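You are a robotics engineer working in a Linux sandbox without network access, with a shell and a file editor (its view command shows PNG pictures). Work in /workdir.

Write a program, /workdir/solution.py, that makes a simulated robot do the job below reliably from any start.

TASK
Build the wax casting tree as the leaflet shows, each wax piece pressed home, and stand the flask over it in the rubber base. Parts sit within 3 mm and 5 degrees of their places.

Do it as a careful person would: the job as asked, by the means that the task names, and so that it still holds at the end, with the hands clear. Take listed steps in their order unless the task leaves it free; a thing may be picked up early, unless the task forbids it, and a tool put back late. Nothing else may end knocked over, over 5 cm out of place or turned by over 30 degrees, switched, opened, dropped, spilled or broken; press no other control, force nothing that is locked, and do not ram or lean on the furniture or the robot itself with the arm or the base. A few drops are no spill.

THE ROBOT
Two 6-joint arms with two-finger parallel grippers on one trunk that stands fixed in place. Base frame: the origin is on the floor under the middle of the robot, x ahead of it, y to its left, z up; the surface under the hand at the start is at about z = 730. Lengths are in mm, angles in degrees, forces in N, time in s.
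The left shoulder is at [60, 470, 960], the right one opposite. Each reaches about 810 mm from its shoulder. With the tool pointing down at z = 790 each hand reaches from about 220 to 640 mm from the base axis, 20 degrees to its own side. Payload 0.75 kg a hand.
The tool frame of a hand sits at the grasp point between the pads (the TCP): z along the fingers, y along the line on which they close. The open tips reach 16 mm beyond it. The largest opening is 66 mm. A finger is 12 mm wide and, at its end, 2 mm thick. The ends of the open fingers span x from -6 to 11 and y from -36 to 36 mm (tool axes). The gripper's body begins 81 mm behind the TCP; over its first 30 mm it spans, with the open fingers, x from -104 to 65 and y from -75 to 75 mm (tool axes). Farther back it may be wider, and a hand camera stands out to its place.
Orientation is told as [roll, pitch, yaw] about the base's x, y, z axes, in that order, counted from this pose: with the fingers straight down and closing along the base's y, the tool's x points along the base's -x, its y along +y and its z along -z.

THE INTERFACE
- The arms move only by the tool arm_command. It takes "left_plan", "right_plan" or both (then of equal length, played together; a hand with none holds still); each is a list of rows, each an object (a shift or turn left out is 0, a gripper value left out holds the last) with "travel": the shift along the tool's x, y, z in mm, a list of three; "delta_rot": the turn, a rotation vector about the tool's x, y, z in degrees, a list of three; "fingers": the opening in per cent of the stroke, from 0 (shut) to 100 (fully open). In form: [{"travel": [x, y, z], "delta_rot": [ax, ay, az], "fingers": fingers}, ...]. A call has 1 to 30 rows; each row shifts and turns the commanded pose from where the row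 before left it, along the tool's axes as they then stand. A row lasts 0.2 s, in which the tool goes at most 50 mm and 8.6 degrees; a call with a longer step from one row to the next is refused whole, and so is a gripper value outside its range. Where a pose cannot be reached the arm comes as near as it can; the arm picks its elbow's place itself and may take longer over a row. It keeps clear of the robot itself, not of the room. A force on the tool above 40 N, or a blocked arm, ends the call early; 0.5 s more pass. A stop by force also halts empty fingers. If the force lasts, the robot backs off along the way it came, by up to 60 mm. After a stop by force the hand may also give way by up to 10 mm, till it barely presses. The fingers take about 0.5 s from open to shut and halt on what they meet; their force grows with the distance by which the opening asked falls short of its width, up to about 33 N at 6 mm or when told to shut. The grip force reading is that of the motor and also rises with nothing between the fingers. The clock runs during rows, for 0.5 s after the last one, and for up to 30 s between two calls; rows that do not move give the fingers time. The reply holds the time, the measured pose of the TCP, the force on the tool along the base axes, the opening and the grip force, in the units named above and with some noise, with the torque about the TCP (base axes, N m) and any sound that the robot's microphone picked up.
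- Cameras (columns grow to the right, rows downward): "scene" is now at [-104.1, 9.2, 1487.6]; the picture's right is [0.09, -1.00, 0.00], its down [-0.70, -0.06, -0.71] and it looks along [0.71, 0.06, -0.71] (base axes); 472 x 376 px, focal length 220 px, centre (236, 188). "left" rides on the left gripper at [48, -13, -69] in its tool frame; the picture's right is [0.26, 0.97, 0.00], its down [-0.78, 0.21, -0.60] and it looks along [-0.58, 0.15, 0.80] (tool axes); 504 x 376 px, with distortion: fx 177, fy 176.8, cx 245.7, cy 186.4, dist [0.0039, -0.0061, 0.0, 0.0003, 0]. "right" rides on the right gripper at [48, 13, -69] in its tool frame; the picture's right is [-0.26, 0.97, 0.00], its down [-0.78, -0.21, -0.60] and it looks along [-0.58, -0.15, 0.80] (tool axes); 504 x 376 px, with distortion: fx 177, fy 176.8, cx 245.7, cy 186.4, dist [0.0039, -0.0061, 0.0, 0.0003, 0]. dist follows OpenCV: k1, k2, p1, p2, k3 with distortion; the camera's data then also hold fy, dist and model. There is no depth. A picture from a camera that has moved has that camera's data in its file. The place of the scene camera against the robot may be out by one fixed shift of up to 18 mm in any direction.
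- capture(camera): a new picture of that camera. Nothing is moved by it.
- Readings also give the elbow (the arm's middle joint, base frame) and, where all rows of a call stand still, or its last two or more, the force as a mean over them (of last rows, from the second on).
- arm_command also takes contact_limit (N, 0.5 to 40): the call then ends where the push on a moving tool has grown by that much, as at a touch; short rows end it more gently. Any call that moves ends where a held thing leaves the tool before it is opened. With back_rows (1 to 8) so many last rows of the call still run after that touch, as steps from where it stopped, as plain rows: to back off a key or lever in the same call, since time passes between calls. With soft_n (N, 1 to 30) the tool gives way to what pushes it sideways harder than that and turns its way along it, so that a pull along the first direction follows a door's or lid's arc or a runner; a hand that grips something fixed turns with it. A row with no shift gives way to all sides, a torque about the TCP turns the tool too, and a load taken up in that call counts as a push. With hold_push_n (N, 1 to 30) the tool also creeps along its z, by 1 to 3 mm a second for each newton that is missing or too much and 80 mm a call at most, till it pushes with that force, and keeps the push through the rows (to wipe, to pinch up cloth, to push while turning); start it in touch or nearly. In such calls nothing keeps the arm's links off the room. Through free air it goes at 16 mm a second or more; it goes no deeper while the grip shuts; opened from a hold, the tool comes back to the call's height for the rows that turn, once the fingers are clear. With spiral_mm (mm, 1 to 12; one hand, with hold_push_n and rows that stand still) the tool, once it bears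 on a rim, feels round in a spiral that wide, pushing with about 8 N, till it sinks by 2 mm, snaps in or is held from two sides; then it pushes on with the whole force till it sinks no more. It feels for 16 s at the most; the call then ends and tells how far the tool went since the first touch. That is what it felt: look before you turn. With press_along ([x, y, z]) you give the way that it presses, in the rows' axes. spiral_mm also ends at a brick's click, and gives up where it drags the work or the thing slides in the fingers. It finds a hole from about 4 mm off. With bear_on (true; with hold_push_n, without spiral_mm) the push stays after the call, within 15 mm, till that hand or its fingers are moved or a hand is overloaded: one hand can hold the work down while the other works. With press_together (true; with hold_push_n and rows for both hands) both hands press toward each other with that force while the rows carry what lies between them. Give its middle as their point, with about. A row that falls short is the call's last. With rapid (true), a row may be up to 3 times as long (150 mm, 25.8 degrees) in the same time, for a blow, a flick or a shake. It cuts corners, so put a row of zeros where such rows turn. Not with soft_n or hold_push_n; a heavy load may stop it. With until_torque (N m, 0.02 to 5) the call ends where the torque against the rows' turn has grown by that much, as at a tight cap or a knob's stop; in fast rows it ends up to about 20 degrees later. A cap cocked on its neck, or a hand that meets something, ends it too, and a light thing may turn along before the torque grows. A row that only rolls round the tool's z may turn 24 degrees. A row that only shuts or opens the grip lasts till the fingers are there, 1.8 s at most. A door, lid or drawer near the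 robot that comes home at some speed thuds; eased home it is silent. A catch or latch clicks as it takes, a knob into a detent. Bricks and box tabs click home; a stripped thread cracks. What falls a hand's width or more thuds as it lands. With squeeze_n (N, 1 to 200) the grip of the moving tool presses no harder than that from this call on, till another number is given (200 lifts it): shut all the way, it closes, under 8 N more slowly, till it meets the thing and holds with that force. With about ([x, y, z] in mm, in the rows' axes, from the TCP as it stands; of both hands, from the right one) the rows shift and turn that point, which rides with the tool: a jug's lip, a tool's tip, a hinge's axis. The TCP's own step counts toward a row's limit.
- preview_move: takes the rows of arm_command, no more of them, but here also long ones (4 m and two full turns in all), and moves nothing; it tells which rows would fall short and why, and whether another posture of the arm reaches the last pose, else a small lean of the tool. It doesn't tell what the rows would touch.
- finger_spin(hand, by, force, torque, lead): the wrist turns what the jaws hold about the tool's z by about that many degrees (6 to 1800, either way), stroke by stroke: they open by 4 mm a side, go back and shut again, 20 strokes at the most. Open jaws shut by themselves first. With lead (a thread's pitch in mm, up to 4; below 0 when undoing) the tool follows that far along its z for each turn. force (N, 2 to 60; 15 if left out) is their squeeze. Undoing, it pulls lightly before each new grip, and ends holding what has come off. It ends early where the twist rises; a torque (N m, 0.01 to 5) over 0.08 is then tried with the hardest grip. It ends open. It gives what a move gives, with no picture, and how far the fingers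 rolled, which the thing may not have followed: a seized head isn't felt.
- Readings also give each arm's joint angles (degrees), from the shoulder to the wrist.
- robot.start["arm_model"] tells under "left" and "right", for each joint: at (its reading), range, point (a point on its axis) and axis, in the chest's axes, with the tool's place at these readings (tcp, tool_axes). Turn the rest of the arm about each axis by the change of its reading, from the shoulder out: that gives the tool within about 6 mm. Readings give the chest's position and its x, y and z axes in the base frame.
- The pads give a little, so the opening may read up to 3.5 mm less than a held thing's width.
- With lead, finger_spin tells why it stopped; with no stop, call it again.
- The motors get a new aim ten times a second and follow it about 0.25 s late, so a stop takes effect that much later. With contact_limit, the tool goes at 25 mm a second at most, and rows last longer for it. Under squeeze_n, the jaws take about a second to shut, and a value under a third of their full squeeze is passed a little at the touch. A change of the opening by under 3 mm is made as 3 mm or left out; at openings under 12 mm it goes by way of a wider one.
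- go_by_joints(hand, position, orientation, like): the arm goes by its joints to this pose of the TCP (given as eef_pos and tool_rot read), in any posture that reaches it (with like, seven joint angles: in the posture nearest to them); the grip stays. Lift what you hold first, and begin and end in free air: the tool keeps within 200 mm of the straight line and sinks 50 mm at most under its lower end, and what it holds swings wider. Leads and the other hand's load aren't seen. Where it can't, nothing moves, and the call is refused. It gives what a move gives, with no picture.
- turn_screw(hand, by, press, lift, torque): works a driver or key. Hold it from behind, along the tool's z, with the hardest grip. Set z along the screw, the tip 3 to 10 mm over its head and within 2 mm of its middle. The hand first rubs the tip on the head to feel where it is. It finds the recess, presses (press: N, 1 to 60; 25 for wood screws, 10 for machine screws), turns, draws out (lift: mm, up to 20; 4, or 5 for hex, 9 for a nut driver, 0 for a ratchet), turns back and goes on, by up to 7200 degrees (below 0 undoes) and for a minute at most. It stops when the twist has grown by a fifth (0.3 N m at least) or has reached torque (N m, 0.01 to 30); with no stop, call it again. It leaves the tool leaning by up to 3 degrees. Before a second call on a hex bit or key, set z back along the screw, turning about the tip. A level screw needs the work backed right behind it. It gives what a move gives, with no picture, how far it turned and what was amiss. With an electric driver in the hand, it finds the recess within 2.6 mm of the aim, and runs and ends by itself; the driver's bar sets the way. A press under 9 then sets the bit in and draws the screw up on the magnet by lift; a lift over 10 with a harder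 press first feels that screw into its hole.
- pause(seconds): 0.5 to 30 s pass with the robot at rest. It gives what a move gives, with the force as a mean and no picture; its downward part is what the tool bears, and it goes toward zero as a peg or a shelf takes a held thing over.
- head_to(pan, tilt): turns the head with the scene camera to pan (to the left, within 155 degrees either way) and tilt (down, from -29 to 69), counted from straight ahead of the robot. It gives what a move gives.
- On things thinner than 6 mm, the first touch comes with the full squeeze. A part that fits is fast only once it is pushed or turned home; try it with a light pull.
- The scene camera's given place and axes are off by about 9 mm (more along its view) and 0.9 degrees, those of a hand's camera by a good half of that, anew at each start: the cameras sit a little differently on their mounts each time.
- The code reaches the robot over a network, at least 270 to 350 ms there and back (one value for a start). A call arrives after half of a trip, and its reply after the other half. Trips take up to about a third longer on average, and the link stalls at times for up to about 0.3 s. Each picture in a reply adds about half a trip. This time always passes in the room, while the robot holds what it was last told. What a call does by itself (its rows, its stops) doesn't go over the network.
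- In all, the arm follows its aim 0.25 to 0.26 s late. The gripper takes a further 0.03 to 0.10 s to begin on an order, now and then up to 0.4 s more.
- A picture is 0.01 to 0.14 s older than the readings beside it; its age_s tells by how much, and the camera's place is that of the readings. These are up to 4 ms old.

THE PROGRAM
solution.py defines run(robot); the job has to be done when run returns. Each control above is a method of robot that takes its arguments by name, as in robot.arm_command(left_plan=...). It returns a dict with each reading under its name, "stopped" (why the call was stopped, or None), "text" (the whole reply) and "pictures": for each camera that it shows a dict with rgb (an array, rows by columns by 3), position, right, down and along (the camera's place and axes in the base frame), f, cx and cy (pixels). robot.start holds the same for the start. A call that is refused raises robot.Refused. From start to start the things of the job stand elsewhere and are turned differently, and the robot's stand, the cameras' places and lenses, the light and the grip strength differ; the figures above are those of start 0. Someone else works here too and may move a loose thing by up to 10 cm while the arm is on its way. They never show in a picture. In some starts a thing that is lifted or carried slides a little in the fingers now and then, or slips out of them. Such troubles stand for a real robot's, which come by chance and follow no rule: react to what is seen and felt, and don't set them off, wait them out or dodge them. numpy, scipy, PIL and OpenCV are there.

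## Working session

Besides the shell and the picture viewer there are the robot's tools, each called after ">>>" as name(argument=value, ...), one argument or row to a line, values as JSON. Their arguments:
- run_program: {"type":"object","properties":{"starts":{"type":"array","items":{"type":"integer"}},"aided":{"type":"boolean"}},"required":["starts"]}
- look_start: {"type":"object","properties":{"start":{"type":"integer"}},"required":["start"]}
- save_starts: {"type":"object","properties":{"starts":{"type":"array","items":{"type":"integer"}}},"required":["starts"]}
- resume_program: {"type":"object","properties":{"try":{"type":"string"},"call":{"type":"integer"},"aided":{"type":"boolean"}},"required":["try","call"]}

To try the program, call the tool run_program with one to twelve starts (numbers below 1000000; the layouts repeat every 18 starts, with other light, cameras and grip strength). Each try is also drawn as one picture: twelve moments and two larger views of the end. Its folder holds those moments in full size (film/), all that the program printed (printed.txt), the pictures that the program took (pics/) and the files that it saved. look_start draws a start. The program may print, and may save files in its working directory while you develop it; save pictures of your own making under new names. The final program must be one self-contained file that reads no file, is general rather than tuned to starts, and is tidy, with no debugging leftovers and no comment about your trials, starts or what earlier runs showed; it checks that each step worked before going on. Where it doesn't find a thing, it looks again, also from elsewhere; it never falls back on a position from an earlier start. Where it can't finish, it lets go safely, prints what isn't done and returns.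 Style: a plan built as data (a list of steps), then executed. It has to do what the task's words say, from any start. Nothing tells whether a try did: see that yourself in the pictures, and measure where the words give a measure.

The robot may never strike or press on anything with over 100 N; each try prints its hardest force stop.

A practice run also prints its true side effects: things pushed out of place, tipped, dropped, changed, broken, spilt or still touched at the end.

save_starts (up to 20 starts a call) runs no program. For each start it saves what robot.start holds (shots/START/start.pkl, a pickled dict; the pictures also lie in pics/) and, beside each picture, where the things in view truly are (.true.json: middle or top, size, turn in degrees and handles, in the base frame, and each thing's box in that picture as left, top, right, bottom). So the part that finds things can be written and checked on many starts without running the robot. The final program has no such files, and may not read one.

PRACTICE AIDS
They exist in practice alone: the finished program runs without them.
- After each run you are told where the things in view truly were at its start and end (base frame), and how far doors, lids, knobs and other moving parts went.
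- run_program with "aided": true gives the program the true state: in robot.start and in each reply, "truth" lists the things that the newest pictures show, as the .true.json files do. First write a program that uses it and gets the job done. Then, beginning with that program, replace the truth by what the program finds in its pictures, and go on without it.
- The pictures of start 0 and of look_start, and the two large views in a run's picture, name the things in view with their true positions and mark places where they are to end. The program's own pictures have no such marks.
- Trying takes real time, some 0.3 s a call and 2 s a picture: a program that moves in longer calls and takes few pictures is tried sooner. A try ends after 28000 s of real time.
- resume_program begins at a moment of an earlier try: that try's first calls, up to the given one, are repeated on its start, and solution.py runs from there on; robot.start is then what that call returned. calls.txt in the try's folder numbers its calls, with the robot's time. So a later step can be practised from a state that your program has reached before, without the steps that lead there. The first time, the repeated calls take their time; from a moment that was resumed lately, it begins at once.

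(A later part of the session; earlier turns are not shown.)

```bash
cd /workdir; cat src/g_motion.py src/h_search.py src/f_world.py
```

```text
# -------------------------------------------------------------------------------------- motion

PARKED = np.array([0, 0, 105, 0, 62, 0.0])
HOVER = 25.0
STRAY = 100.0  # how far someone else may move a loose thing
SWAY = 4.0  # the room that a carried thing gets to sag and swing, for each newton of its weight


class Room:
    """The free space of an arm, at one opening and with its load, above a floor and among all that stands still."""

    def __init__(self, world, arm, gap, spare=(), alone=False, floor=0):
        bodies = [body for body in world.things + world.fixtures if body not in spare and body is not arm.held]
        solids, other = [(body.shape, body.world(), 0) for body in bodies], world.other(arm)
        descent, parts = (other.move.seat.rise, other.parts + [other.held]) if other.held else (0, other.parts)
        for drop in () if alone else np.linspace(0, descent, int(descent / 35 + 1.9)):
            solids += [(body.shape, shift(z=-drop) @ body.world(), 6) for body in parts]
        self.solids = [(shape, inverse(T), margin) for shape, T, margin in solids]
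        self.bounds = np.array([[*carry(T, shape.middle), shape.radius + margin] for shape, T, margin in solids])
        loose = [body for body in bodies if body.name in LOOSE and not body.placed]
        self.loose = np.reshape([[*body.middle[:2], carry(body.world(), body.shape.corners)[:, 2].max(),
                                  body.shape.half[0]] for body in loose], (-1, 4))
        self.arm, self.gap, self.floor, self.rng = arm, gap, floor, world.rng
        probes = carry(arm.held.T, arm.held.shape.probes) if arm.held and arm.held not in spare else []
        self.load = np.array([[*probe, 0 if alone else SWAY * arm.weight] for probe in probes])

    def gaps(self, q, within=15):
        """The arm's clearance in a posture from each solid and, last, from the floor."""
        points, radii = self.arm.balls(q, self.gap, self.load)
        gaps = np.minimum(np.r_[(cdist(self.bounds[:, :3], points) - radii).min(1) - self.bounds[:, 3],
                                (points[:, 2] - radii).min() - self.floor], within)
        for i in np.flatnonzero(gaps[:-1] < within):
            shape, T, margin = self.solids[i]
            gaps[i] = shape.clearance(carry(T, points), radii + margin, within)
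        return gaps

    def at(self, q, within=15):
        return -np.inf if np.isnan(q).any() else self.gaps(q, within).min()

    def leeway(self, q, stray=STRAY):
        """The arm's clearance in a posture, wherever the loose things may have strayed to."""
        points, radii = self.arm.balls(q, self.gap, self.load)
        aside = cdist(self.loose[:, :2], points[:, :2]) - self.loose[:, 3:] - stray
        return (np.maximum(aside, points[:, 2] - self.loose[:, 2:3]) - radii).min(initial=STRAY)

    def route(self, start, goal, patience):
        """The corners of a free joint path, or None.

        Two trees grow from its ends: first upwards, to pass high over the loose things, then by chance.
        """
        place = lambda q: self.arm.kinematics.forward(q)[:2, 3]
        ends = [(q, self.gaps(q, 20) - 0.5, place(q), self.leeway(q) - 5) for q in (start, goal)]

        def clear(q, need):
            eased = np.minimum(*(gaps + need / 12 * np.abs(q - end).max() for end, gaps, _, _ in ends))
            return (self.gaps(q, 20) > np.minimum(need, eased)).all()

        def aloft(q):
            return self.leeway(q) > min(20, *(room + max(np.hypot(*place(q) - xy) - 25, 0) for _, _, xy, room in ends))

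        def free(a, b):
            return all(aloft(q) and clear(q, 16) if attempt < 24 else clear(q, 16 - attempt / 40)
                       for q in self.rng.permutation(np.linspace(a, b, int(np.abs(b - a).max() / 1.2) + 2)))

        trees = [[start]], [[goal]]
        for attempt in range(patience if ends[1][1].min() > -1 else 0):
            mine, theirs = trees[attempt % 2], trees[1 - attempt % 2]
            if attempt:
                path = mine[-1] if attempt < 24 else mine[self.rng.integers(len(mine))]
                step = np.array([0, -3.0, 0, 0, 0, 0]) + self.rng.normal(size=6) * (attempt >= 24) * [3, 3, 4, 5, 5, 5]
                q = path[-1] + step * (1 if attempt < 24 else self.rng.uniform(0.4, 3))
                if not (within_limits(q) and free(path[-1], q)):
                    continue
                mine.append(path + [q])
            rest = theirs[-1] if attempt < 24 else min(theirs, key=lambda way: way[-1][1] + self.rng.normal(0, 8))
            if free(mine[-1][-1], rest[-1]):
                corners = (mine[-1] + rest[::-1])[::-1 if attempt % 2 else 1]
                for i in range(len(corners) - 2, 0, -1):
                    if free(corners[i - 1], corners[i + 1]):
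                        del corners[i]
                return corners
        return None


def check_hold(arm):
    if arm.held and arm.gap < arm.move.grip.width * 0.5 - 0.5:
        raise Lost(arm.held)


def is_parked(arm):
    return np.abs(arm.q - PARKED).max() < 5


def travel(world, arm, goal, gap=None, speed=35, priority=True, floor=0):
    """Takes an arm to a posture round all obstacles; an empty hand goes to the given opening.

    An arm with priority has the other one parked if that is in its way.
    """
    other = world.other(arm)
    priority = priority and not other.held and not is_parked(other)
    for _ in range(3):
        corners = Room(world, arm, max(arm.gap, gap or 0), floor=floor).route(arm.q, goal, 16 if priority else 300)
        if corners:
            done = arm.follow([q for a, b in zip(corners, corners[1:]) for q in arm.glide(a, b, speed)], gap)
            check_hold(arm)
            if done:
                return
        elif priority:
            priority = False
            with contextlib.suppress(Trouble):
                park(world, other)
        else:
            break
    raise Trouble(f"the {arm.name} arm finds no free way")


def park(world, arm, priority=False):
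    if not is_parked(arm):
        travel(world, arm, PARKED, speed=45, priority=priority)


def clear_hands(world):
    for arm in world.arms:
        park(world, arm, priority=True)


def vantages(world, arm, points, eyes, floor):
    """Postures, turned by chance, that put the camera at the eyes with the points in view beside the hand."""
    rng, count, (x, y, _) = world.rng, len(eyes), (points.mean(0) - eyes).T
    yaws = np.arctan2(y, x) / DEG + rng.uniform(-55, 55, count)
    angles = np.c_[yaws, -rng.uniform(-5, 70, count), rng.normal(0, 10, count)]
    poses = np.tile(np.eye(4), (count, 1, 1))
    poses[:, :3, :3] = Rotation.from_euler("ZYX", angles, degrees=True).as_matrix() @ TOOL_DOWN
    poses[:, :3, 3] = eyes - poses[:, :3, :3] @ arm.camera.T[:3, 3]
    postures = arm.angles_for(poses)
    rays = unit(points - eyes[:, None]) @ poses[:, :3, :3]
    seen = rays @ arm.camera.T[:3, :3]
    good = (np.abs(seen[..., :2]) < seen[..., 2:] * [1.1, 0.85]).all((1, 2)) & ~np.isnan(postures[:, 0])
    good = np.flatnonzero(good & (np.minimum(poses[:, 2, 3], eyes[:, 2]) > floor))
    hand = arm.covers + [arm.housing]
    for margin in (0.12 * EX, -0.12 * EX, 0.12 * EY, -0.12 * EY):
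        sights = unit(rays[good] + margin).reshape(-1, 3)
        hits = first_hits(hand, [part.T for part in hand], arm.camera.T[:3, 3], sights)[1]
        good = good[(hits == ROOM).reshape(len(good), len(points)).all(1)]
    return postures[good], eyes[good]


def watch(world, arm, points, distances, cost, floor=0, ignored=()):
    """Takes an arm to the best place from which its camera has a clear view; tells if there is one.

    The cost is a function of the camera's positions, and floor is the least height of the hand.
    """
    rng, count = world.rng, 3000
    away = Rotation.from_euler("ZY", rng.uniform((-180, -75), (180, -5), (count, 2)), degrees=True).apply(EX)
    eyes = points.mean(0) + away * rng.uniform(*distances, (count, 1))
    scene = [body for body in world.scene() if body not in arm.parts and body not in ignored]
    poses = [body.world() for body in scene]
    for point in points:
        eyes = eyes[first_hits(scene, poses, point, unit(eyes - point))[0] > np.linalg.norm(eyes - point, axis=1)]
    if not len(eyes):
        return False
    eyes = eyes[np.argsort(cost(eyes))[(rng.random(15000) ** 2 * len(eyes)).astype(int)]]
    postures, eyes = vantages(world, arm, points, eyes, max(floor, world.board.position[2]) + 25)
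    effort = np.abs(postures - arm.q).max(1) + 5 * np.maximum(np.abs(postures[:, 3]) - 90, 0)
    postures = postures[np.argsort(cost(eyes) + 0.001 * effort)]
    room = Room(world, arm, arm.gap, floor=floor)
    ranks = np.unique((np.linspace(0, 1, 700, endpoint=False) ** 2 * len(postures)).astype(int))[:len(postures)]
    free = (posture for stray, need, tried in ((STRAY / 2, 17, ranks[:len(ranks) // 2]), (0, 12, ranks))
            for posture in postures[tried] if room.leeway(posture, stray) > 0 and room.at(posture, 18) > need)
    for posture in itertools.islice(free, 3):
        try:
            travel(world, arm, posture, floor=floor)
            return True
        except Trouble:
            continue
    return False


# -------------------------------------------------------------------------------------- search

BOARD_HEIGHT = 739.0
WORK_AREA = np.array([[-235, -390], [170, 325]])
# The pictures from which the arms' errors are first learnt: hand, place on the board, direction of the camera.
FIRST_LOOKS = [("left", (-20, 150, 50), (-1, 0.3, 1.8)), ("left", (-20, 80, 50), (0, 1, 1.5)),
               ("right", (-30, -60, 50), (-1, -0.6, 1.8)), ("right", (-50, -20, 50), (0, -1, 1.2))]


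class Snapshot:
    """A picture tied to the board, with all that was known to be in it; used to find a lost thing."""

    def __init__(self, world, view, lost):
        self.view, self.camera = view, inverse(world.board.world()) @ view.camera.world()
        self.eye = self.camera[:3, 3]
        self.scene = [body for body in world.scene() if body is not lost and body.name != "link"]
        self.poses = [inverse(world.board.world()) @ body.world() for body in self.scene]
        bare = box(range(-170, 140, 15), range(-320, 330, 15), [0])
        pixels = self.pixels(bare)
        bare = pixels[view.inside(pixels) & (self.hits(bare)[1] == BOARD)]
        self.tint = np.median(view.at(view.look(0), bare), axis=0) if len(bare) else np.zeros(3)

    def pixels(self, points):
        return self.view.pixels(carry(inverse(self.camera), points))

    def hits(self, points):
        return first_hits(self.scene, self.poses, self.eye, unit(points - self.eye))

    def stain(self, points, material):
        """How surely the picture has the colour of a wax at each point, from 0 to 1."""
        pixels, (a, b) = self.pixels(points), LOOKS[material, :2]
        change = (self.view.at(self.view.look(0), pixels) - self.tint)[:, :2]
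        likeness = (change @ [a, b] - np.abs(change @ [b, -a])) / (a * a + b * b)
        return np.clip((likeness - 0.25) / 0.3, 0, 1) * self.view.inside(pixels, 1)

    def spot_wax(self, shape, rejected):
        """Where the largest unexplained patch of a wax part's colour lies."""
        xs, ys = [np.arange(low, high, 2.5) for low, high in WORK_AREA.T]
        points = box(xs, ys, [0.4 * shape.radius])
        stain = self.stain(points, shape.material[0])
        marked = np.flatnonzero(stain)
        behind = self.hits(points[marked])[1]
        stain[marked] *= np.isin(behind, (TABLE, BOARD, RUBBER, STEEL)) + 0.4 * (behind == WOOD)
        for body, T in zip(self.scene, self.poses):
            if body.shape.material[0] == shape.material[0]:
                aside = np.cross(unit(points[marked] - self.eye), carry(T, body.shape.middle) - self.eye)
                stain[marked] *= np.linalg.norm(aside, axis=1) > body.shape.radius
        for place in rejected:
            stain *= np.linalg.norm(points - place, axis=1) > 30
        density = cv2.GaussianBlur(stain.reshape(len(xs), len(ys)), (0, 0), shape.radius / 6).ravel()
        return points[density.argmax()] if density.max() > 0.04 else None

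    def spot_flask(self, area, rejected):
        """The pose within an area at which the flask's holes and its dark mouth best match the picture."""
        holes = np.array([hole for hole in FLASK_HOLES if abs(wrap(hole[0])) < 40], float)
        places = box(*[np.arange(low, high, 3.0) for low, high in area.T], [0])
        places[(places[:, 0] < -200) | (places[:, 1] < -350), 2] = -9
        for place in rejected:
            places = places[np.linalg.norm((places - place)[:, :2], axis=1) > 15]
        facing = np.arctan2(*(self.eye - places).T[1::-1]) / DEG
        light, scores, yaws = self.view.look(0)[..., 2].copy(), [], np.arange(-15, 15, 5)
        rings = np.array([np.c_[circle(radius, 12)[1:], np.full(12, FLASK_HEIGHT)] for radius in (52, 34)])
        around, mouth = self.view.at(light, self.pixels(places[:, None] + rings[:, None]))
        darkness = np.clip(around - mouth, -0.05, 0.12).mean(1)
        for yaw in yaws:
            angles = (facing[:, None] + yaw + holes[:, 0] + np.reshape([0, -15, 15], (3, 1, 1))) * DEG
            wall = np.stack([np.cos(angles), np.sin(angles), 0 * angles], -1) * FLASK_RADIUS + holes[:, 1:] * EZ
            pixels = self.pixels(places[:, None] + wall)
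            hole, left, right = self.view.at(light, pixels)
            depth = np.minimum(left, right) - hole - np.abs(left - right) / 2
            scores.append((np.clip(depth, -0.03, 0.08) * self.view.inside(pixels).all(0)).mean(1) + 0.3 * darkness)
        i, j = np.unravel_index(np.argmax(scores), np.shape(scores))
        return shift(*places[j]) @ spin(facing[j] + yaws[i]) if scores[i][j] > 0.025 else None

    def spot(self, body, rejected):
        """Roughly where the middle of a lost thing is, on the board; None if it is not to be seen."""
        if body.name != "flask":
            return self.spot_wax(body.shape, rejected)
        T = self.spot_flask(WORK_AREA, rejected)
        return None if T is None else carry(T, body.shape.middle)


def match_silhouettes(snapshots, shape, middle, rng):
    """The pose near a place at which a wax part best covers its colour in the snapshots; None if it is not there."""
    cell, cells = shape.radius / 13, 56
    grid, filling = box(*[(np.arange(cells) + 0.5 - cells / 2) * cell] * 2, [0]), shape.filling(0.75 * cell)
    centroid, screens = filling.mean(0), []
    for shot in snapshots:
        along = unit(middle - shot.eye)
        across = unit(np.cross(along, EZ))
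        axes, far = np.array([across, np.cross(along, across), along]), np.linalg.norm(middle - shot.eye)
        points = middle + grid @ axes
        distance, material, _ = shot.hits(points)
        free = (distance > far - 15) & (material != shape.material[0]) & shot.view.inside(shot.pixels(points))
        screens.append((axes, far, np.float32((shot.stain(points, shape.material[0]) - 0.4) * free)))

    def cover(turns, shifts):
        """For each pose, the worth of the cells that the part covers, and their number."""
        total = 0
        for axes, far, worth in screens:
            seen = np.float32((axes @ turns.as_matrix()) @ (filling - centroid).T + (shifts @ axes.T)[..., None])
            index = np.clip(seen[:, :2] * (far / cell) / (far + seen[:, 2:]) + cells / 2, 0, cells - 1).astype(int)
            covered = np.zeros((len(shifts), cells * cells), np.float32)
            np.put_along_axis(covered, index[:, 0] * cells + index[:, 1], 1, axis=1)
            total = total + np.array([covered @ worth, covered.sum(1)])
        return total

    centres = [np.average(grid[:, :2], 0, np.maximum(worth, 1e-6)) for _, _, worth in screens]
    offset = np.linalg.lstsq(np.vstack([axes[:2] for axes, _, _ in screens]), np.concatenate(centres), rcond=0.1)[0]
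    x, y, z = np.vstack([np.tile(-EZ, (200, 1)), shape.downsides(1000, rng), unit(rng.normal(size=(1800, 3)))]).T
    turns = Rotation.from_euler("ZYZ", np.c_[rng.uniform(0, 2 * np.pi, len(x)), np.arccos(-z), np.arctan2(-y, x)])
    shifts = np.tile(offset, (len(x), 1))
    scores, _ = cover(turns, shifts)
    best = np.concatenate([group[np.argsort(-scores[group])[:12]] for group in np.split(np.arange(3000), [200, 1200])])
    for keep, size in zip((36, 24, 12, 8, 4, 3, 2, 1), (1, 0.8, 0.6, 0.5, 0.4, 0.3, 0.2, 0.2)):
        pick = np.repeat(best, 700 // len(best)).reshape(len(best), -1)
        jitter = rng.standard_normal((*pick.shape, 6)) * spread(1.3 * cell, 8) * size
        jitter[:, 0] = 0
        jitter = jitter.reshape(-1, 6)
        turns, shifts = Rotation.from_rotvec(jitter[:, 3:]) * turns[pick.ravel()], shifts[pick.ravel()] + jitter[:, :3]
        scores, areas = cover(turns, shifts)
        best = scores.reshape(pick.shape).argmax(1) + np.arange(len(pick)) * pick.shape[1]
        best = best[np.argsort(-scores[best])[:keep]]
    i = best[0]
    if scores[i] < 0.12 * areas[i]:
        return None
    return pose(turns[i].as_matrix(), middle + shifts[i]) @ shift(*-centroid)


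def overview(world):
    """A picture of the scene camera with both arms out of its way."""
    clear_hands(world)
    return View(world.ask("capture", camera="scene")["pictures"]["scene"], world.head)


def behold(world, arm, place, radius, distance, direction):
    """Fits a picture of a place on the board, taken as nearly as may be from a given direction."""
    points = carry(world.board.world(), place + radius * np.array([EX, -EX, EY, -EY]) + 0.5 * radius * EZ)
    wanted = points.mean(0) + distance * unit(direction)
    cost = lambda eyes: np.linalg.norm(eyes - wanted, axis=1) / distance
    if not watch(world, arm, points, (0.7 * distance, 1.6 * distance), cost, safe_height(world)):
        return None
    view = arm.view()
    world.fit(view, arm)
    if world.board.samples > 100 and world.board.support < 0.25:
        world.refit(view, arm, arm.joints, 0.7 * JOINT_ERRORS, [world.board])
    return view


def nearest_free_arm(world, place):
    point, free = carry(world.board.world(), place), [arm for arm in world.arms if not arm.held]
    return min(free, key=lambda arm: np.linalg.norm(arm.kinematics.shoulder - point))


def safe_height(world):
    """How low a searching hand may go: above all things whose place is unknown."""
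    return world.board.position[2] + (GREEN_TOP + 2 if world.flask in world.things else FLASK_HEIGHT)


def inspect(world, body, place):
    """Looks closely at a place and enters the lost thing if it is there."""
    arm, radius, shots = nearest_free_arm(world, place), body.shape.radius, []
    toward = arm.kinematics.shoulder - carry(world.board.world(), place)
    for side in (0,) if body is world.flask else (-50, 50):
        direction = carry(spin(side), unit(toward * [1, 1, 0])) + EZ
        view = behold(world, arm, place, min(radius, 40), 70 + 2 * radius, direction)
        if view:
            shots.append(Snapshot(world, view, body))
    if not shots:
        return False
    if body is world.flask:
        T, sigma = shots[-1].spot_flask(place[:2] + [[-25], [25]], []), spread((3, 3, 2), (0.7, 0.7, 4))
    else:
        T, sigma = match_silhouettes(shots, body.shape, place, world.rng), spread(2, 4)
    if T is None:
        return False
    body.reset(world.board, T, np.zeros(6))
    for _ in range(2):
        body.loosen(sigma, shift(*body.shape.middle))
        shots[-1].view.fit([body], world.scene(arm) + [body], world.rng, [body])
    if body.support < body.least + 0.04 or body.samples < 60 or carry(body.T, body.shape.corners)[:, 2].min() < -14:
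        return False
    world.things.append(body)
    body.misses = 0
    return True


def lookouts(world, body):
    """Snapshots in which to seek a lost thing: from the head, then from the hands over each quarter."""
    view = overview(world)
    world.fit(view)
    yield Snapshot(world, view, body)
    quarters = box((-110, 50), (-260, -80, 80, 240), [50])
    for place in quarters[np.argsort(cdist(quarters, [body.T[:3, 3]])[:, 0])]:
        arm = nearest_free_arm(world, place)
        view = behold(world, arm, place, 30, 230, carry(spin(world.rng.uniform(120, 240)), [1, 0, 2]))
        if view:
            yield Snapshot(world, view, body)


def find(world, body):
    """Seeks a loose thing from scratch."""
    clear_hands(world)
    world.things = [thing for thing in world.things if thing is not body]
    for _ in range(2):
        rejected = []
        for shot in lookouts(world, body):
            place = shot.spot(body, rejected)
            if place is not None:
                if inspect(world, body, place):
                    return
                rejected.append(place)
    raise Trouble(f"the {body.name} is nowhere to be seen")


def find_board(world):
    """Finds the board with the base and the racked pieces, then checks it with both hand cameras."""
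    kit = [world.board, world.base] + [piece for name in RACKS for piece in world.stock[name]]
    furniture = [world.body(name, world.board, np.eye(4)) for name in ("table", "leaflet")]
    poses = np.array([shift(x, y, BOARD_HEIGHT) @ spin(yaw)
                      for x, y, yaw in box(range(340, 680, 7), range(-300, 240, 7), (-8, -4, 0, 4, 8))])
    for pan, tilt in ((0, 52), (-12, 46), (12, 58)):
        world.ask("head_to", pan=pan, tilt=tilt)
        picture = world.ask("capture", camera="scene")["pictures"]["scene"]
        world.head = Frame(world.belief, None, picture_pose(picture), spread((10, 10, 16), 0.8))
        view = overview(world)
        world.board.T = poses[len(poses) // 2]
        best = poses[view.scan(world.board, kit, kit + furniture, poses).argmax()]
        world.board.reset(None, best, spread((25, 25, 4), (0.1, 0.1, 2)))
        if view.fit(kit, kit + furniture, world.rng, [world.board]):
            break
    else:
        raise Trouble("the board is nowhere to be seen")
    world.things, world.fixtures = kit, world.fixtures + furniture
    for side, place, direction in FIRST_LOOKS:
        behold(world, getattr(world, side), np.array(place), 30, 260, np.array(direction))

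# --------------------------------------------------------------------------------------- world

KNOCK = spread((4, 4, 3), (3, 3, 6))  # how far the base may be jolted in its ring


class Lost(Trouble):
    """A thing has to be sought anew."""

    def __init__(self, body, how="is not where it was"):
        super().__init__(f"the {body.name} {how}")
        self.body = body


class World:
    """The robot and what it knows of the things on the table."""

    def __init__(self, robot):
        self.robot, self.belief, self.rng = robot, Belief(), np.random.default_rng(0)
        self.left, self.right = self.arms = [Arm(self, name) for name in ("left", "right")]
        self.board = self.body("board", None, np.eye(4), spread(1, 1))
        self.base = self.body("base", self.board, np.eye(4), spread((0.6, 0.6, 0.1), (0.1, 0.1, 0.4)))
        self.stock = {name: [self.body(name, self.board, shift(x, y, RACK_TOP - PEG), spread(0.2, (0.5, 0.5, 0.3)))
                             for x, y in holes] for name, holes in RACKS.items()}
        self.stock |= {name: [self.body(name, self.board, np.eye(4), spread(1, 1))] for name in LOOSE}
        self.red, self.green, self.flask = (self.stock[name][0] for name in LOOSE)
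        self.things, self.fixtures, self.sounds = [], [self.body("platform", None, np.eye(4))], []
        self.head = self.builder = None

    def body(self, name, parent, T, sigma=None):
        return Body(self.belief, name, SHAPES[name], parent, T, sigma)

    def ask(self, control, **arguments):
        """Calls the robot and takes in the readings and sounds of its reply."""
        try:
            reply = getattr(self.robot, control)(**arguments)
        except self.robot.Refused as reason:
            raise Trouble(f"{control} was refused: {reason}") from None
        if reply.get("heard"):
            self.sounds.append(reply["heard"])
        for arm in self.arms:
            if arm.name + "_eef_pos" in reply:
                arm.read(reply)
        return reply

    def other(self, arm):
        return self.right if arm is self.left else self.left

    def scene(self, eye=None):
        parts = [part for arm in self.arms for part in arm.parts if arm is not eye or part not in arm.links]
        return self.things + self.fixtures + parts

    def fit(self, view, eye=None, needed=()):
        """Fits all known things to a picture, and counts how often a thing was missed in its place."""
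        found = view.fit(self.things, self.scene(eye), self.rng, needed)
        tiers = [tier for tier in (self.red, self.green) if tier.placed]
        tree = max([self.base] + tiers, key=lambda body: body.samples)
        if tree.samples > 60 and tree.support < 0.35:
            found |= self.refit(view, eye, self.base, KNOCK, [tree, *needed])
        for body in self.things:
            if found and body.samples > 60 and not 0.15 < body.support < 0.3:
                body.misses = body.misses + 1 if body.support < 0.2 else 0
        return found

    def refit(self, view, eye, node, sigma, needed):
        """Fits a picture again with more doubt about one node; the doubt stays only if that helps."""
        before = self.belief.P.copy()
        self.belief.P[node.slot, node.slot] += np.diag(sigma ** 2)
        found = view.fit(self.things, self.scene(eye), self.rng, needed)
        if not found:
            self.belief.P = before
        return found
```

```bash
cd /workdir; cat src/e_arm.py; cat xt.py mk.sh
```

```text
# ---------------------------------------------------------------------------------------- arms

JOINTS = [0, 1, 3, 4, 5, 6]
TOOL_DOWN = np.diag([-1.0, 1.0, -1.0])
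FULL_GAP = 66.0
JOINT_ERRORS = np.array([1.3, 0.7, 0.8, 3, 2, 3, 0.4, 0.4, 0.4, 0.3]) * DEG  # six offsets and four flexes
STOPS = np.array([180, 69.5, 180, 180, 180, 180])  # the farthest aim of each joint in a push


def picture_pose(picture):
    axes = np.c_[picture["right"], picture["down"], picture["along"]]
    return pose(Rotation.from_matrix(axes).as_matrix(), picture["position"])


def within_limits(q):
    return ((q > [-100, -60, 21, -150, 12, -168]) & (q < [100, 67, 150, 150, 120, 168])).all(-1)


class Kinematics:
    """A six-joint arm with a spherical wrist, as the robot's own model describes it."""

    def __init__(self, model, chest):
        self.at = np.array(model["at"])[JOINTS]
        self.points, self.axes = np.array(model["point"])[JOINTS] + chest, unit(np.array(model["axis"])[JOINTS])
        self.tool = pose(Rotation.from_matrix(np.array(model["tool_axes"]).T).as_matrix(), model["tcp"] + chest)
        self.tool, self.points, self.axes = self.chain(np.zeros(6))
        self.at = np.zeros(6)
        self.shoulder, elbow, wrist = self.points[[1, 2, 4]]
        self.upper, self.fore = elbow - self.shoulder, wrist - elbow
        self.wrist = carry(inverse(self.tool), wrist)
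        self.signs = np.sign([self.axes[0, 2], self.axes[3] @ self.fore, self.axes[5] @ self.fore])

    def chain(self, q):
        """The tool's pose and each joint's point and axis."""
        T, points, axes = np.eye(4), [], []
        for point, axis, angle in zip(self.points, self.axes, (q - self.at) * DEG):
            points.append(carry(T, point))
            axes.append(T[:3, :3] @ axis)
            R = turn(axis * angle)
            T = T @ pose(R, point - R @ point)
        return T @ self.tool, np.array(points), np.array(axes)

    def forward(self, q):
        return self.chain(q)[0]

    def solve(self, poses):
        """Joint angles, elbow up and wrist bent down, for tool poses; NaN where out of reach."""
        poses = np.reshape(poses, (-1, 4, 4))
        x, y, z = (poses[:, :3, :3] @ self.wrist + poses[:, :3, 3] - self.shoulder).T
        a, b, far = np.linalg.norm(self.upper), np.linalg.norm(self.fore), np.sqrt(x * x + y * y + z * z)
        rise, azimuth = np.arctan2(z, np.hypot(x, y)), np.arctan2(y, x)
        upper = rise + np.arccos(np.clip((a * a + far * far - b * b) / (2 * a * far), -1, 1))
        fore = rise - np.arccos(np.clip((b * b + far * far - a * a) / (2 * b * far), -1, 1))
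        shoulder = np.arctan2(self.upper[2], self.upper[0]) - upper
        pitch = np.arctan2(self.fore[2], self.fore[0]) - fore
        forearm = Rotation.from_euler("ZY", np.c_[azimuth, pitch])
        wrist = forearm.inv() * Rotation.from_matrix(poses[:, :3, :3] @ self.tool[:3, :3].T)
        roll, bend, spin_ = wrist.as_euler("ZYZ").T
        q = np.c_[azimuth * self.signs[0], shoulder, pitch - shoulder,
                  roll * self.signs[1], bend, spin_ * self.signs[2]] / DEG
        q[far > a + b - 1] = np.nan
        return q

    def polish(self, q, T, rounds=2):
        """Newton steps that bring joint angles onto a tool pose."""
        for _ in range(rounds):
            now, points, axes = self.chain(q)
            J = np.vstack([np.cross(axes, now[:3, 3] - points).T, 200 * axes.T])
            error = np.r_[T[:3, 3] - now[:3, 3], 200 * Rotation.from_matrix(T[:3, :3] @ now[:3, :3].T).as_rotvec()]
            q = q + J.T @ np.linalg.solve(J @ J.T + 25 * np.eye(6), error) / DEG
        return q


class Joints:
    """The end of an arm's chain: the joint readings, their offsets and their flex under gravity."""

    def __init__(self, belief, kinematics):
        self.belief, self.kinematics = belief, kinematics
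        self.q, self.errors = np.zeros(6), np.zeros(10)
        self.slot = belief.add(self, JOINT_ERRORS)
        self.cache = None, None

    def absorb(self, x):
        self.errors = self.errors + x / DEG

    def effects(self, q):
        """The change of each joint angle for each error."""
        upper, fore = np.sin(q[1] * DEG), np.sin((q[1] + q[2]) * DEG)
        ahead, (roll, bend) = np.cos((q[1] + q[2]) * DEG), q[3:5] * DEG
        hand = fore * np.cos(bend) + ahead * np.sin(bend) * np.cos(roll)
        loads = [(0.6 * upper + 0.4 * fore + 0.1 * hand), 0.8 * fore + 0.2 * hand,
                 -fore * np.sin(bend) * np.sin(roll), fore * np.cos(bend) * np.cos(roll) + ahead * np.sin(bend)]
        return np.c_[np.eye(6), np.eye(6)[:, 1:5] * loads]

    def offset(self, q):
        return self.effects(q) @ self.errors

    def chain(self, x=None):
        q = self.q + self.effects(self.q) @ (self.errors if x is None else self.errors + x[self.slot] / DEG)
        if not np.array_equal(q, self.cache[0]):
            self.cache = q, self.kinematics.chain(q)
        return self.cache[1]

    def world(self, x=None):
        return self.chain(x)[0]

    def jacobian(self):
        _, points, axes = self.chain()
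        J = np.zeros((6, len(self.belief.P)))
        J[:, self.slot] = np.vstack([np.cross(points, axes).T, axes.T]) @ self.effects(self.q)
        return J


# Each joint is a spring (N m a degree) between its aim and its angle. Within a band of lag (degrees)
# friction holds it and it only creeps (time constant in s); the readings show a share of that friction.
STIFFNESS = np.array([3.5, 3.75, 7.3, 1.1, 2.4, 0.9])
BAND = np.array([[-0.125, -1.5, -0.39, -0.19, -0.2, -0.18], [0.125, 0.89, 0.31, 0.19, 0.2, 0.18]])
CREEP = np.array([10, 50, 10, 12, 12, 12])
FRICTION_SHOWN = 0.57
NUDGES = np.array(list(itertools.product(range(-3, 4), repeat=3)))
WANDER = spread(0.5, 0.15)
FINGERS = [finger(side) for side in (-1, 1)]
FINGER_COVERS = [finger(side, grow=0.9) for side in (-1, 1)]
HOUSING = Shape((ROBOT, [box((-27, 27), (-76, 76), (-128, -81)), box((-104, -20), (-23, 23), (-155, -88)),
                         post(0, 0, -235, -128, 32, sides=8)]))
LINK = Shape((ROBOT, [post(0, 0, -20, 320, 32, sides=8)]))


def finger_balls(shape):
    """Balls (x, y, z, radius) that trace the surface of a finger."""
    balls = []
    for part in shape.parts:
        low, high = part.reshape(2, 4, 3)
        for share in np.linspace(0, 1, 10 if part[:, 2].max() > 0 else 2, endpoint=False):
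            corners = low + share * (high - low)
            balls += [[*(a + b) / 2, 0] for a, b in itertools.combinations_with_replacement(corners, 2)]
    return np.unique(np.round(balls, 2), axis=0)


FINGER_BALLS = [finger_balls(shape) for shape in FINGERS]
HOUSING_BALLS = np.array([[x, y, z, 14] for x in (-14, 14) for y in range(-64, 65, 16) for z in (-94, -115)]
                         + [[x, y, z, 15] for x in (-91, -68, -40) for y in (-10, 10) for z in (-103, -124, -142)]
                         + [[0, 0, z, 36] for z in (-150, -175, -200)], float)


class Arm:
    """One arm with its gripper and camera."""

    def __init__(self, world, name):
        self.world, self.name, self.belief = world, name, world.belief
        start, belief = world.robot.start, world.belief
        self.kinematics = Kinematics(start["arm_model"][name], np.array(start["chest position"]))
        self.joints = Joints(belief, self.kinematics)
        self.tool = Frame(belief, self.joints, np.eye(4), WANDER)
        self.fingers = [Body(belief, "finger", shape, self.tool, np.eye(4)) for shape in FINGERS]
        self.covers = [Body(belief, "finger", shape, self.tool, np.eye(4)) for shape in FINGER_COVERS]
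        self.links = [Body(belief, "link", LINK, None, np.eye(4)) for _ in range(2)]
        self.housing = Body(belief, "housing", HOUSING, self.tool, np.eye(4))
        self.parts = self.covers + [self.housing] + self.links
        self.move, self.weight, self.droop = None, 0, np.zeros(6)
        self.read(start)
        self.mount = inverse(self.kinematics.forward(self.q)) @ picture_pose(start["pictures"][name])
        self.camera = Frame(belief, self.tool, self.mount, spread((3, 3, 8), 0.5))
        self.command = self.q.copy()
        View(start["pictures"][name], self.camera).fit(self.fingers, self.fingers, world.rng)

    @property
    def q(self):
        return self.joints.q

    @property
    def held(self):
        return self.move and self.move.body

    def read(self, reply):
        R = Rotation.from_euler("xyz", reply[self.name + "_tool_rot"], degrees=True).as_matrix() @ TOOL_DOWN
        angles = np.array(reply[self.name + "_joint angles"])[JOINTS]
        self.moved_to(self.kinematics.polish(angles, pose(R, reply[self.name + "_eef_pos"])))
        self.gap = reply[self.name + "_finger_gap"]
        self.force = np.array(reply.get(self.name + "_mean force", reply[self.name + "_force"]))
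        _, points, axes = self.joints.chain()
        torques = np.cross(axes, points[4] - points) @ self.force / 1000 + axes @ reply[self.name + "_torque"]
        self.lag = -(torques / STIFFNESS + self.droop) / FRICTION_SHOWN
        for side, plain, cover in zip((-1, 1), self.fingers, self.covers):
            plain.T = cover.T = shift(y=side * self.gap / 2)

    def moved_to(self, q):
        """Takes new joint readings; what was learnt of the local error fades with the distance."""
        kept, slot, P = np.exp(-np.linalg.norm(q - self.q) / 60), self.tool.slot, self.belief.P
        P[slot, :] *= kept
        P[:, slot] *= kept
        self.tool.loosen(WANDER * np.sqrt(1 - kept ** 2))
        self.tool.T, self.joints.q = twist(kept * untwist(self.tool.T)), q
        _, points, axes = self.joints.chain()
        for link, a, b in zip(self.links, points[[1, 2]], points[[2, 4]]):
            link.T = pose(np.c_[np.cross(axes[1], unit(b - a)), axes[1], unit(b - a)], a)

    def view(self):
        picture = self.world.ask("capture", camera=self.name)["pictures"][self.name]
        self.moved_to(self.kinematics.polish(self.q, picture_pose(picture) @ inverse(self.mount)))
        return View(picture, self.camera)

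    def angles_for(self, poses):
        """The joint readings at which the tool truly stands at these poses; NaN where it cannot."""
        q = self.kinematics.solve(poses @ inverse(self.tool.T)) - self.joints.offset(self.q)
        q[~within_limits(q)] = np.nan
        return q

    def exact(self, T):
        q = self.kinematics.solve(T @ inverse(self.tool.T))[0]
        if np.isnan(q).any():
            raise Trouble(f"the {self.name} arm cannot reach")
        q = self.kinematics.polish(q, T @ inverse(self.tool.T))
        return q - self.joints.offset(q - self.joints.offset(q))

    def balls(self, q, gap, load=()):
        """Points and radii that cover the arm and the balls of its load."""
        T, points, _ = self.kinematics.chain(q + self.joints.offset(q))
        x, y, z = self.camera.T[:3, 3]
        local = np.vstack([FINGER_BALLS[0] - [0, gap / 2, 0, 0], FINGER_BALLS[1] + [0, gap / 2, 0, 0], HOUSING_BALLS,
                           [[self.mount[0, 3] + 6, self.mount[1, 3], self.mount[2, 3] - 7, 15], [x, y, z, 4]],
                           np.reshape(load, (-1, 4))])
        links = np.vstack([np.linspace(points[4], points[2], 8), np.linspace(points[2], points[1], 8)[1:5]])
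        return (np.vstack([carry(T @ self.tool.T, local[:, :3]), links]),
                np.r_[local[:, 3], np.full(len(links), 38)])

    def droop_at(self, q):
        """How far ahead each joint has to be aimed to bear the weight of the held thing."""
        if not self.weight:
            return np.zeros(6)
        T, points, axes = self.kinematics.chain(q)
        levers = np.cross(axes, carry(T @ self.held.T, self.held.shape.middle) - points)[:, 2]
        return self.weight * levers / 1000 / STIFFNESS

    def send(self, commands, gap=None):
        """Plays joint commands, a row for each; tells whether all of them ran."""
        rows, last = [], self.kinematics.forward(self.command + self.droop)
        for command in commands:
            self.droop = self.droop_at(command)
            goal = self.kinematics.forward(command + self.droop)
            step = untwist(inverse(last) @ goal)
            count = int(max(np.linalg.norm(step[:3]) / 49, np.linalg.norm(step[3:]) / DEG / 8.4)) + 1
            for left in range(count, 0, -1):
                step = untwist(inverse(last) @ goal) / left
                step[:3] = step[:3].round(1)
                rows.append({"travel": step[:3].tolist(), "delta_rot": (step[3:] / DEG).tolist()})
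                last = last @ twist(step)
        if gap is not None:
            rows[0]["fingers"] = float(np.clip(100 * gap / FULL_GAP, 0, 100))
        self.command = np.array(commands[-1])
        return self.play(rows, last)

    def play(self, rows, goal):
        for first in range(0, len(rows), 30):
            reply = self.world.ask("arm_command", **{self.name + "_plan": rows[first:first + 30]})
            if reply["stopped"] or "out of reach" in reply["text"]:
                self.command = self.q - self.droop
                return False
        self.command = self.kinematics.polish(self.command + self.droop, goal) - self.droop
        return True

    def follow(self, path, gap=None, relax=True):
        """Moves along a joint path, aiming ahead of each joint by as much as its friction needs."""
        aims, lag = [], np.clip(self.command - self.q, *BAND)
        for before, q in zip([self.q, *path], path):
            lag = np.clip(lag + (q - before) * 20, *BAND)
            aims.append(q + lag)
        lead = int(abs(aims[0][1] - path[0][1] - self.command[1] + self.q[1]) / 0.8)
        aims = list(np.linspace(self.command, aims[0], lead + 2)[1:]) + aims[1:]
        done = self.send(aims + [aims[-1]] + [path[-1] if relax else aims[-1]] * 3, gap)
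        self.trim()
        return done

    def trim(self):
        """In free air and without a weight the force readings tell where the joints are really aimed."""
        if not self.weight and (np.abs(self.lag - np.clip(self.lag, *BAND)) < 0.4).all():
            self.command += 0.4 * (self.q + self.lag - self.command)

    def levers(self, point):
        """The shift of a point of the hand for one degree of each joint."""
        _, points, axes = self.joints.chain()
        return np.cross(axes, point - points).T * DEG

    def per_mm(self, q):
        """The turn of each joint that shifts the tool by one mm along each axis."""
        T, points, axes = self.kinematics.chain(q)
        return np.linalg.inv(np.vstack([np.cross(axes, T[:3, 3] - points).T * DEG, axes.T]))[:, :3]

    def nudge(self, point, error, weights):
        """Shifts the aim so that slip and creep will carry a point of the hand by `error`.

        The aim is not turned, as the robot follows small turns only coarsely.
        """
        T, per_mm = self.joints.world(), self.per_mm(self.q)
        lag, best = (self.lag + self.command - self.q) / 2, np.zeros(3)
        band = np.minimum(BAND[0], lag), np.maximum(BAND[1], lag)
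        for size in (3, 1, 0.3, 0.1):
            shifts = best + size * NUDGES
            lags = lag + shifts @ per_mm.T
            moves = lags - np.clip(lags, *band) * np.exp(-2 / CREEP)
            misses = (moves @ self.levers(point).T - error) * weights
            best = shifts[((misses ** 2).sum(1) + 0.01 * (shifts ** 2).sum(1)).argmin()]
        travel = (best @ T[:3, :3]).round(1)
        goal = self.kinematics.forward(self.command + self.droop) @ shift(*travel)
        if not self.play([{"travel": travel.tolist()}, {}, {}], goal):
            raise Trouble(f"the {self.name} arm was stopped")

    def press(self, goal, point, force, sway=0):
        """Aims at a pose such that a point of the hand bears straight down, wiggling by sway (mm) to free it."""
        goal = self.exact(goal)
        torques = self.levers(point).T @ (-force * EZ) / DEG / 1000
        aim = goal + torques / STIFFNESS + np.clip((goal - self.q) * 5, *BAND)
        wiggle = np.vstack([circle(0.5 * sway, 5), circle(sway, 5)[1:]]) if sway else np.zeros((1, 2))
        aims = [aim + self.per_mm(aim)[:, :2] @ side for side in wiggle]
        self.send([np.minimum(q, STOPS) for q in [(self.command + aim) / 2, *aims, aim, aim]])

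    def slacken(self):
        self.send(list(np.linspace(self.command, self.q, 4)[1:]) + [self.q] * 2)

    def grip(self, gap, rest=3):
        self.send([self.command] * rest, gap)

    def glide(self, a, b, speed=30):
        """A joint path from a to b that starts and ends gently; speed is in mm a row."""
        step = untwist(inverse(self.kinematics.forward(a)) @ self.kinematics.forward(b))
        length = max(np.linalg.norm(step[:3]), 5.5 * np.linalg.norm(step[3:]) / DEG, 4.5 * np.abs(b - a).max())
        share = np.linspace(0, 1, int(1.3 * length / speed) + 3)[1:]
        return list(a + np.outer(share - 0.6 * np.sin(2 * np.pi * share) / (2 * np.pi), b - a))

    def slide(self, goal, step=5, relax=True):
        """Moves the tool along a straight line; step is in mm a row."""
        start = self.tool.world()
        way = untwist(inverse(start) @ goal)
        count = int(max(np.linalg.norm(way[:3]), 2 * np.linalg.norm(way[3:]) / DEG) / step) + 1
        if not self.follow([self.exact(between(start, goal, (i + 1) / count)) for i in range(count)], relax=relax):
            raise Trouble(f"the {self.name} arm was stopped")


def lean(azimuth, tilt, roll=0):
    """The tool pointing down, tilted towards an azimuth with its camera beneath, then rolled."""
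    return spin(azimuth) @ spin(-tilt, EY) @ pose(TOOL_DOWN) @ spin(roll)


# tracing (development only)
RESUME=None
def _doubt(self, other):
    J = adjoint(inverse(self.world())) @ (self.jacobian() - other.jacobian())
    return np.sqrt(np.diag(J @ self.belief.P @ J.T))
Frame.doubt=_doubt
START=int(os.getcwd().split('start')[-1].split('_')[0]) if 'start' in os.getcwd() else -1
exec_cfg=dict(
STEPS={},
DROPS={},
)#CFG
STEPS=exec_cfg['STEPS'].get(START);DROPS=list(exec_cfg['DROPS'].get(START,[]));COUNT={}
def _follow(o,arm,path,gap=None,relax=True):
    if arm.held and DEV.get('drop') is not None and len(path)>9 and np.abs(path[-1]-arm.q).max()>6:
        k=max(1,int(DEV['drop']*len(path)));DEV['drop']=None;o(arm,path[:k]);log('  DROP at',carry(inverse(DEV['W'].board.world()),arm.held.position).round(0))
        arm.grip(arm.gap+14,rest=4);arm.grip(0,rest=4)
        if k<len(path): return o(arm,path[k:],gap,relax)
        return True
    return o(arm,path,gap,relax)
hook('follow',_follow,Arm)
def _plan(o,W):
    p=o(W)
    if STEPS: p=[p[i] for i in STEPS]
    DEV['plan']=p;DEV['W']=W
    return [(w,(lambda W,*a,i=i,f=f:_step(i,f,W,*a)),a) for i,(w,f,a) in enumerate(p)]
def _step(i,f,W,*a):
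    DEV['step']=i;log('=== step',i,DEV['plan'][i][0],'cpu %.0f'%_tm.process_time())
    if 0<i<4 or i>7: stash(W)
    return f(W,*a)
hook('make_plan',_plan)
def _pick(o,W,m):
    g=m.grip;log('PICK',m.arm.name,m.body.name,'at',carry(inverse(W.board.world()),m.body.position).round(1),'tilt %.0f askew %d'%(angle_between(-g.hold[:3,2],EZ),g.askew),'to',m.seat.T[:3,3],'relay' if m.seat.parent is W.board else '','EDGE' if g.width>15 else '','LOW' if g.low else '','cpu %.0f'%_tm.process_time())
    DEV['m']=m;o(W,m);n=m.body.name
    if not getattr(m.body,'was_picked',0):
        m.body.was_picked=1;COUNT[n]=COUNT.get(n,0)+1
        for d in DROPS:
            if d[:2]==(n,COUNT[n]): DEV['drop']=d[2]
    log(' held: gap %.1f slip'%m.arm.gap,_slip(m.arm),'F',m.arm.force.round(0))
def _slip(arm):
    b=arm.held;g=arm.move.grip;x=untwist(inverse(inverse(g.hold)@g.frame)@b.T@g.frame);x[3:]/=DEG;return x.round(1)
hook('pick',_pick)
def _shut(o,arm,body,grip):
    x=untwist(inverse(body.world()@grip.take)@arm.tool.world());x[3:]/=DEG
    try: o(arm,body,grip)
    finally: log(' shut: off',x.round(1),'gap %.1f'%arm.gap,'F',arm.force.round(0))
hook('shut_on',_shut)
def _at(arm):
    m=DEV['m'];return rel(m.body,m.seat.world()@m.attitude)
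def _study(o,W,arm,eyes,*a):
    DEV['note']='study';n=len(DEV['fits'])
    try: return o(W,arm,eyes,*a)
    finally:
        b=DEV['m'].body;log('  study',''.join(str(int(f['ok'])) for f in DEV['fits'][n:]),'sup %.2f/%d f%.2f'%(b.support,b.samples,b.footing),'at',_at(arm),'sd',b.doubt(DEV['m'].seat.parent)[:3].round(2),'slip',_slip(arm) if arm.held else '')
hook('study',_study)
def _obs(o,W,arm,seat):
    ok=o(W,arm,seat);log('  observer',ok,carry(inverse(seat.world()),W.other(arm).camera.position).round(0),'own',carry(inverse(seat.world()),arm.camera.position).round(0));return ok
hook('post_observer',_obs)
def _tr(arm):
    if arm.held:
        m=DEV['m'];u=unit((m.seat.world()[:3,3]-arm.kinematics.shoulder)*[1,1,0]);d=m.body.position-m.seat.world()[:3,3]
        DEV.setdefault('tr',[]).append('(%.1f %.1f|%.1f|%.0f)'%(d@u,d@np.cross(EZ,u),_at(arm)[2],arm.force[2]))
def _flush(): t=' '.join(DEV.get('tr',[]));DEV['tr']=[];return t
def _nudge(o,arm,*a): o(arm,*a);_tr(arm)
hook('nudge',_nudge,Arm)
def _press(o,arm,g,p,f,sway=0): o(arm,g,p,f,sway);DEV.setdefault('tr',[]).append('%d%s:'%(f,'~' if sway else ''));_tr(arm)
hook('press',_press,Arm)
def _lower(o,W,m,*a):
    r=None
    try: r=o(W,m,*a);return r
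    finally: log('  lower',r,_flush())
hook('lower',_lower)
def _dip(o,W,m,e):
    _tr(m.arm);DEV['dip']=True
    try: return o(W,m,e)
    finally: DEV['dip']=False;log('  dip',_flush())
hook('hook_in',_dip)
def _slide(o,arm,*a,**k):
    o(arm,*a,**k)
    if DEV.get('dip'): _tr(arm);DEV['tr'].append('%.1f°'%np.hypot(*_at(arm)[3:5]))
hook('slide',_slide,Arm)
def _enter(o,m):
    r=None
    try: r=o(m);return r
    finally: log('  enter',r,_flush(),DEV['W'].sounds)
hook('enter',_enter)
def _push(o,W,m):
    try: o(W,m)
    finally: log('  push',_flush(),W.sounds)
hook('press_home',_push)
def _release(o,W,m):
    try: o(W,m)
    finally: log(' released',m.body.name,'at',rel(m.body,m.seat.world()),'sup %.2f/%d'%(m.body.support,m.body.samples),'base',rel(W.base,W.board.world()))
    stash(W)
hook('release',_release)
def _setdown(o,W,m):
    log(' set_down',m.body.name,'to',m.seat.T[:2,3]);return o(W,m)
hook('set_down',_setdown)
def _inspect(o,W,b,place):
    DEV['note']='inspect';r=o(W,b,place);log(' inspect',b.name,np.round(place),r,rel(b,W.board.world()),'world',b.middle.round(1),'sup %.2f/%d'%(b.support,b.samples));return r
hook('inspect',_inspect)
def _confirm(o,W,arm,b):
    DEV['note']='confirm';T=b.world()
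    try: o(W,arm,b)
    finally: log('  confirm',b.name,'sup %.2f/%d'%(b.support,b.samples),'moved',rel(b,T))
hook('confirm',_confirm)
def _init(o,s,*a): o(s,*a);log('  TROUBLE',a[0] if a else '')
Trouble.__init__=lambda s,*a:_init(Exception.__init__,s,*a)
_job=run
def run(robot):
    if not RESUME: return _job(robot)
    DEV['base']=int(RESUME.split('_')[-1][:-4]);W,DEV['plan'],first=unstash(robot,RESUME);DEV['W']=W
    if first<=2: make_plan(W)
    for i,(w,f,a) in list(enumerate(DEV['plan']))[first:]:
        _step(i,f,W,*a)
#!/bin/bash
# usage: mk.sh [experiment.py]  -> solution.py with the dev wrapper ; mk.sh final -> clean
cd /workdir
if [ "$1" = final ]; then cat src/*.py > solution.py; else cat src/*.py xk.py $1 dev.py > solution.py; fi
python3 -c "import ast;ast.parse(open('solution.py').read())" && wc -l solution.py
```

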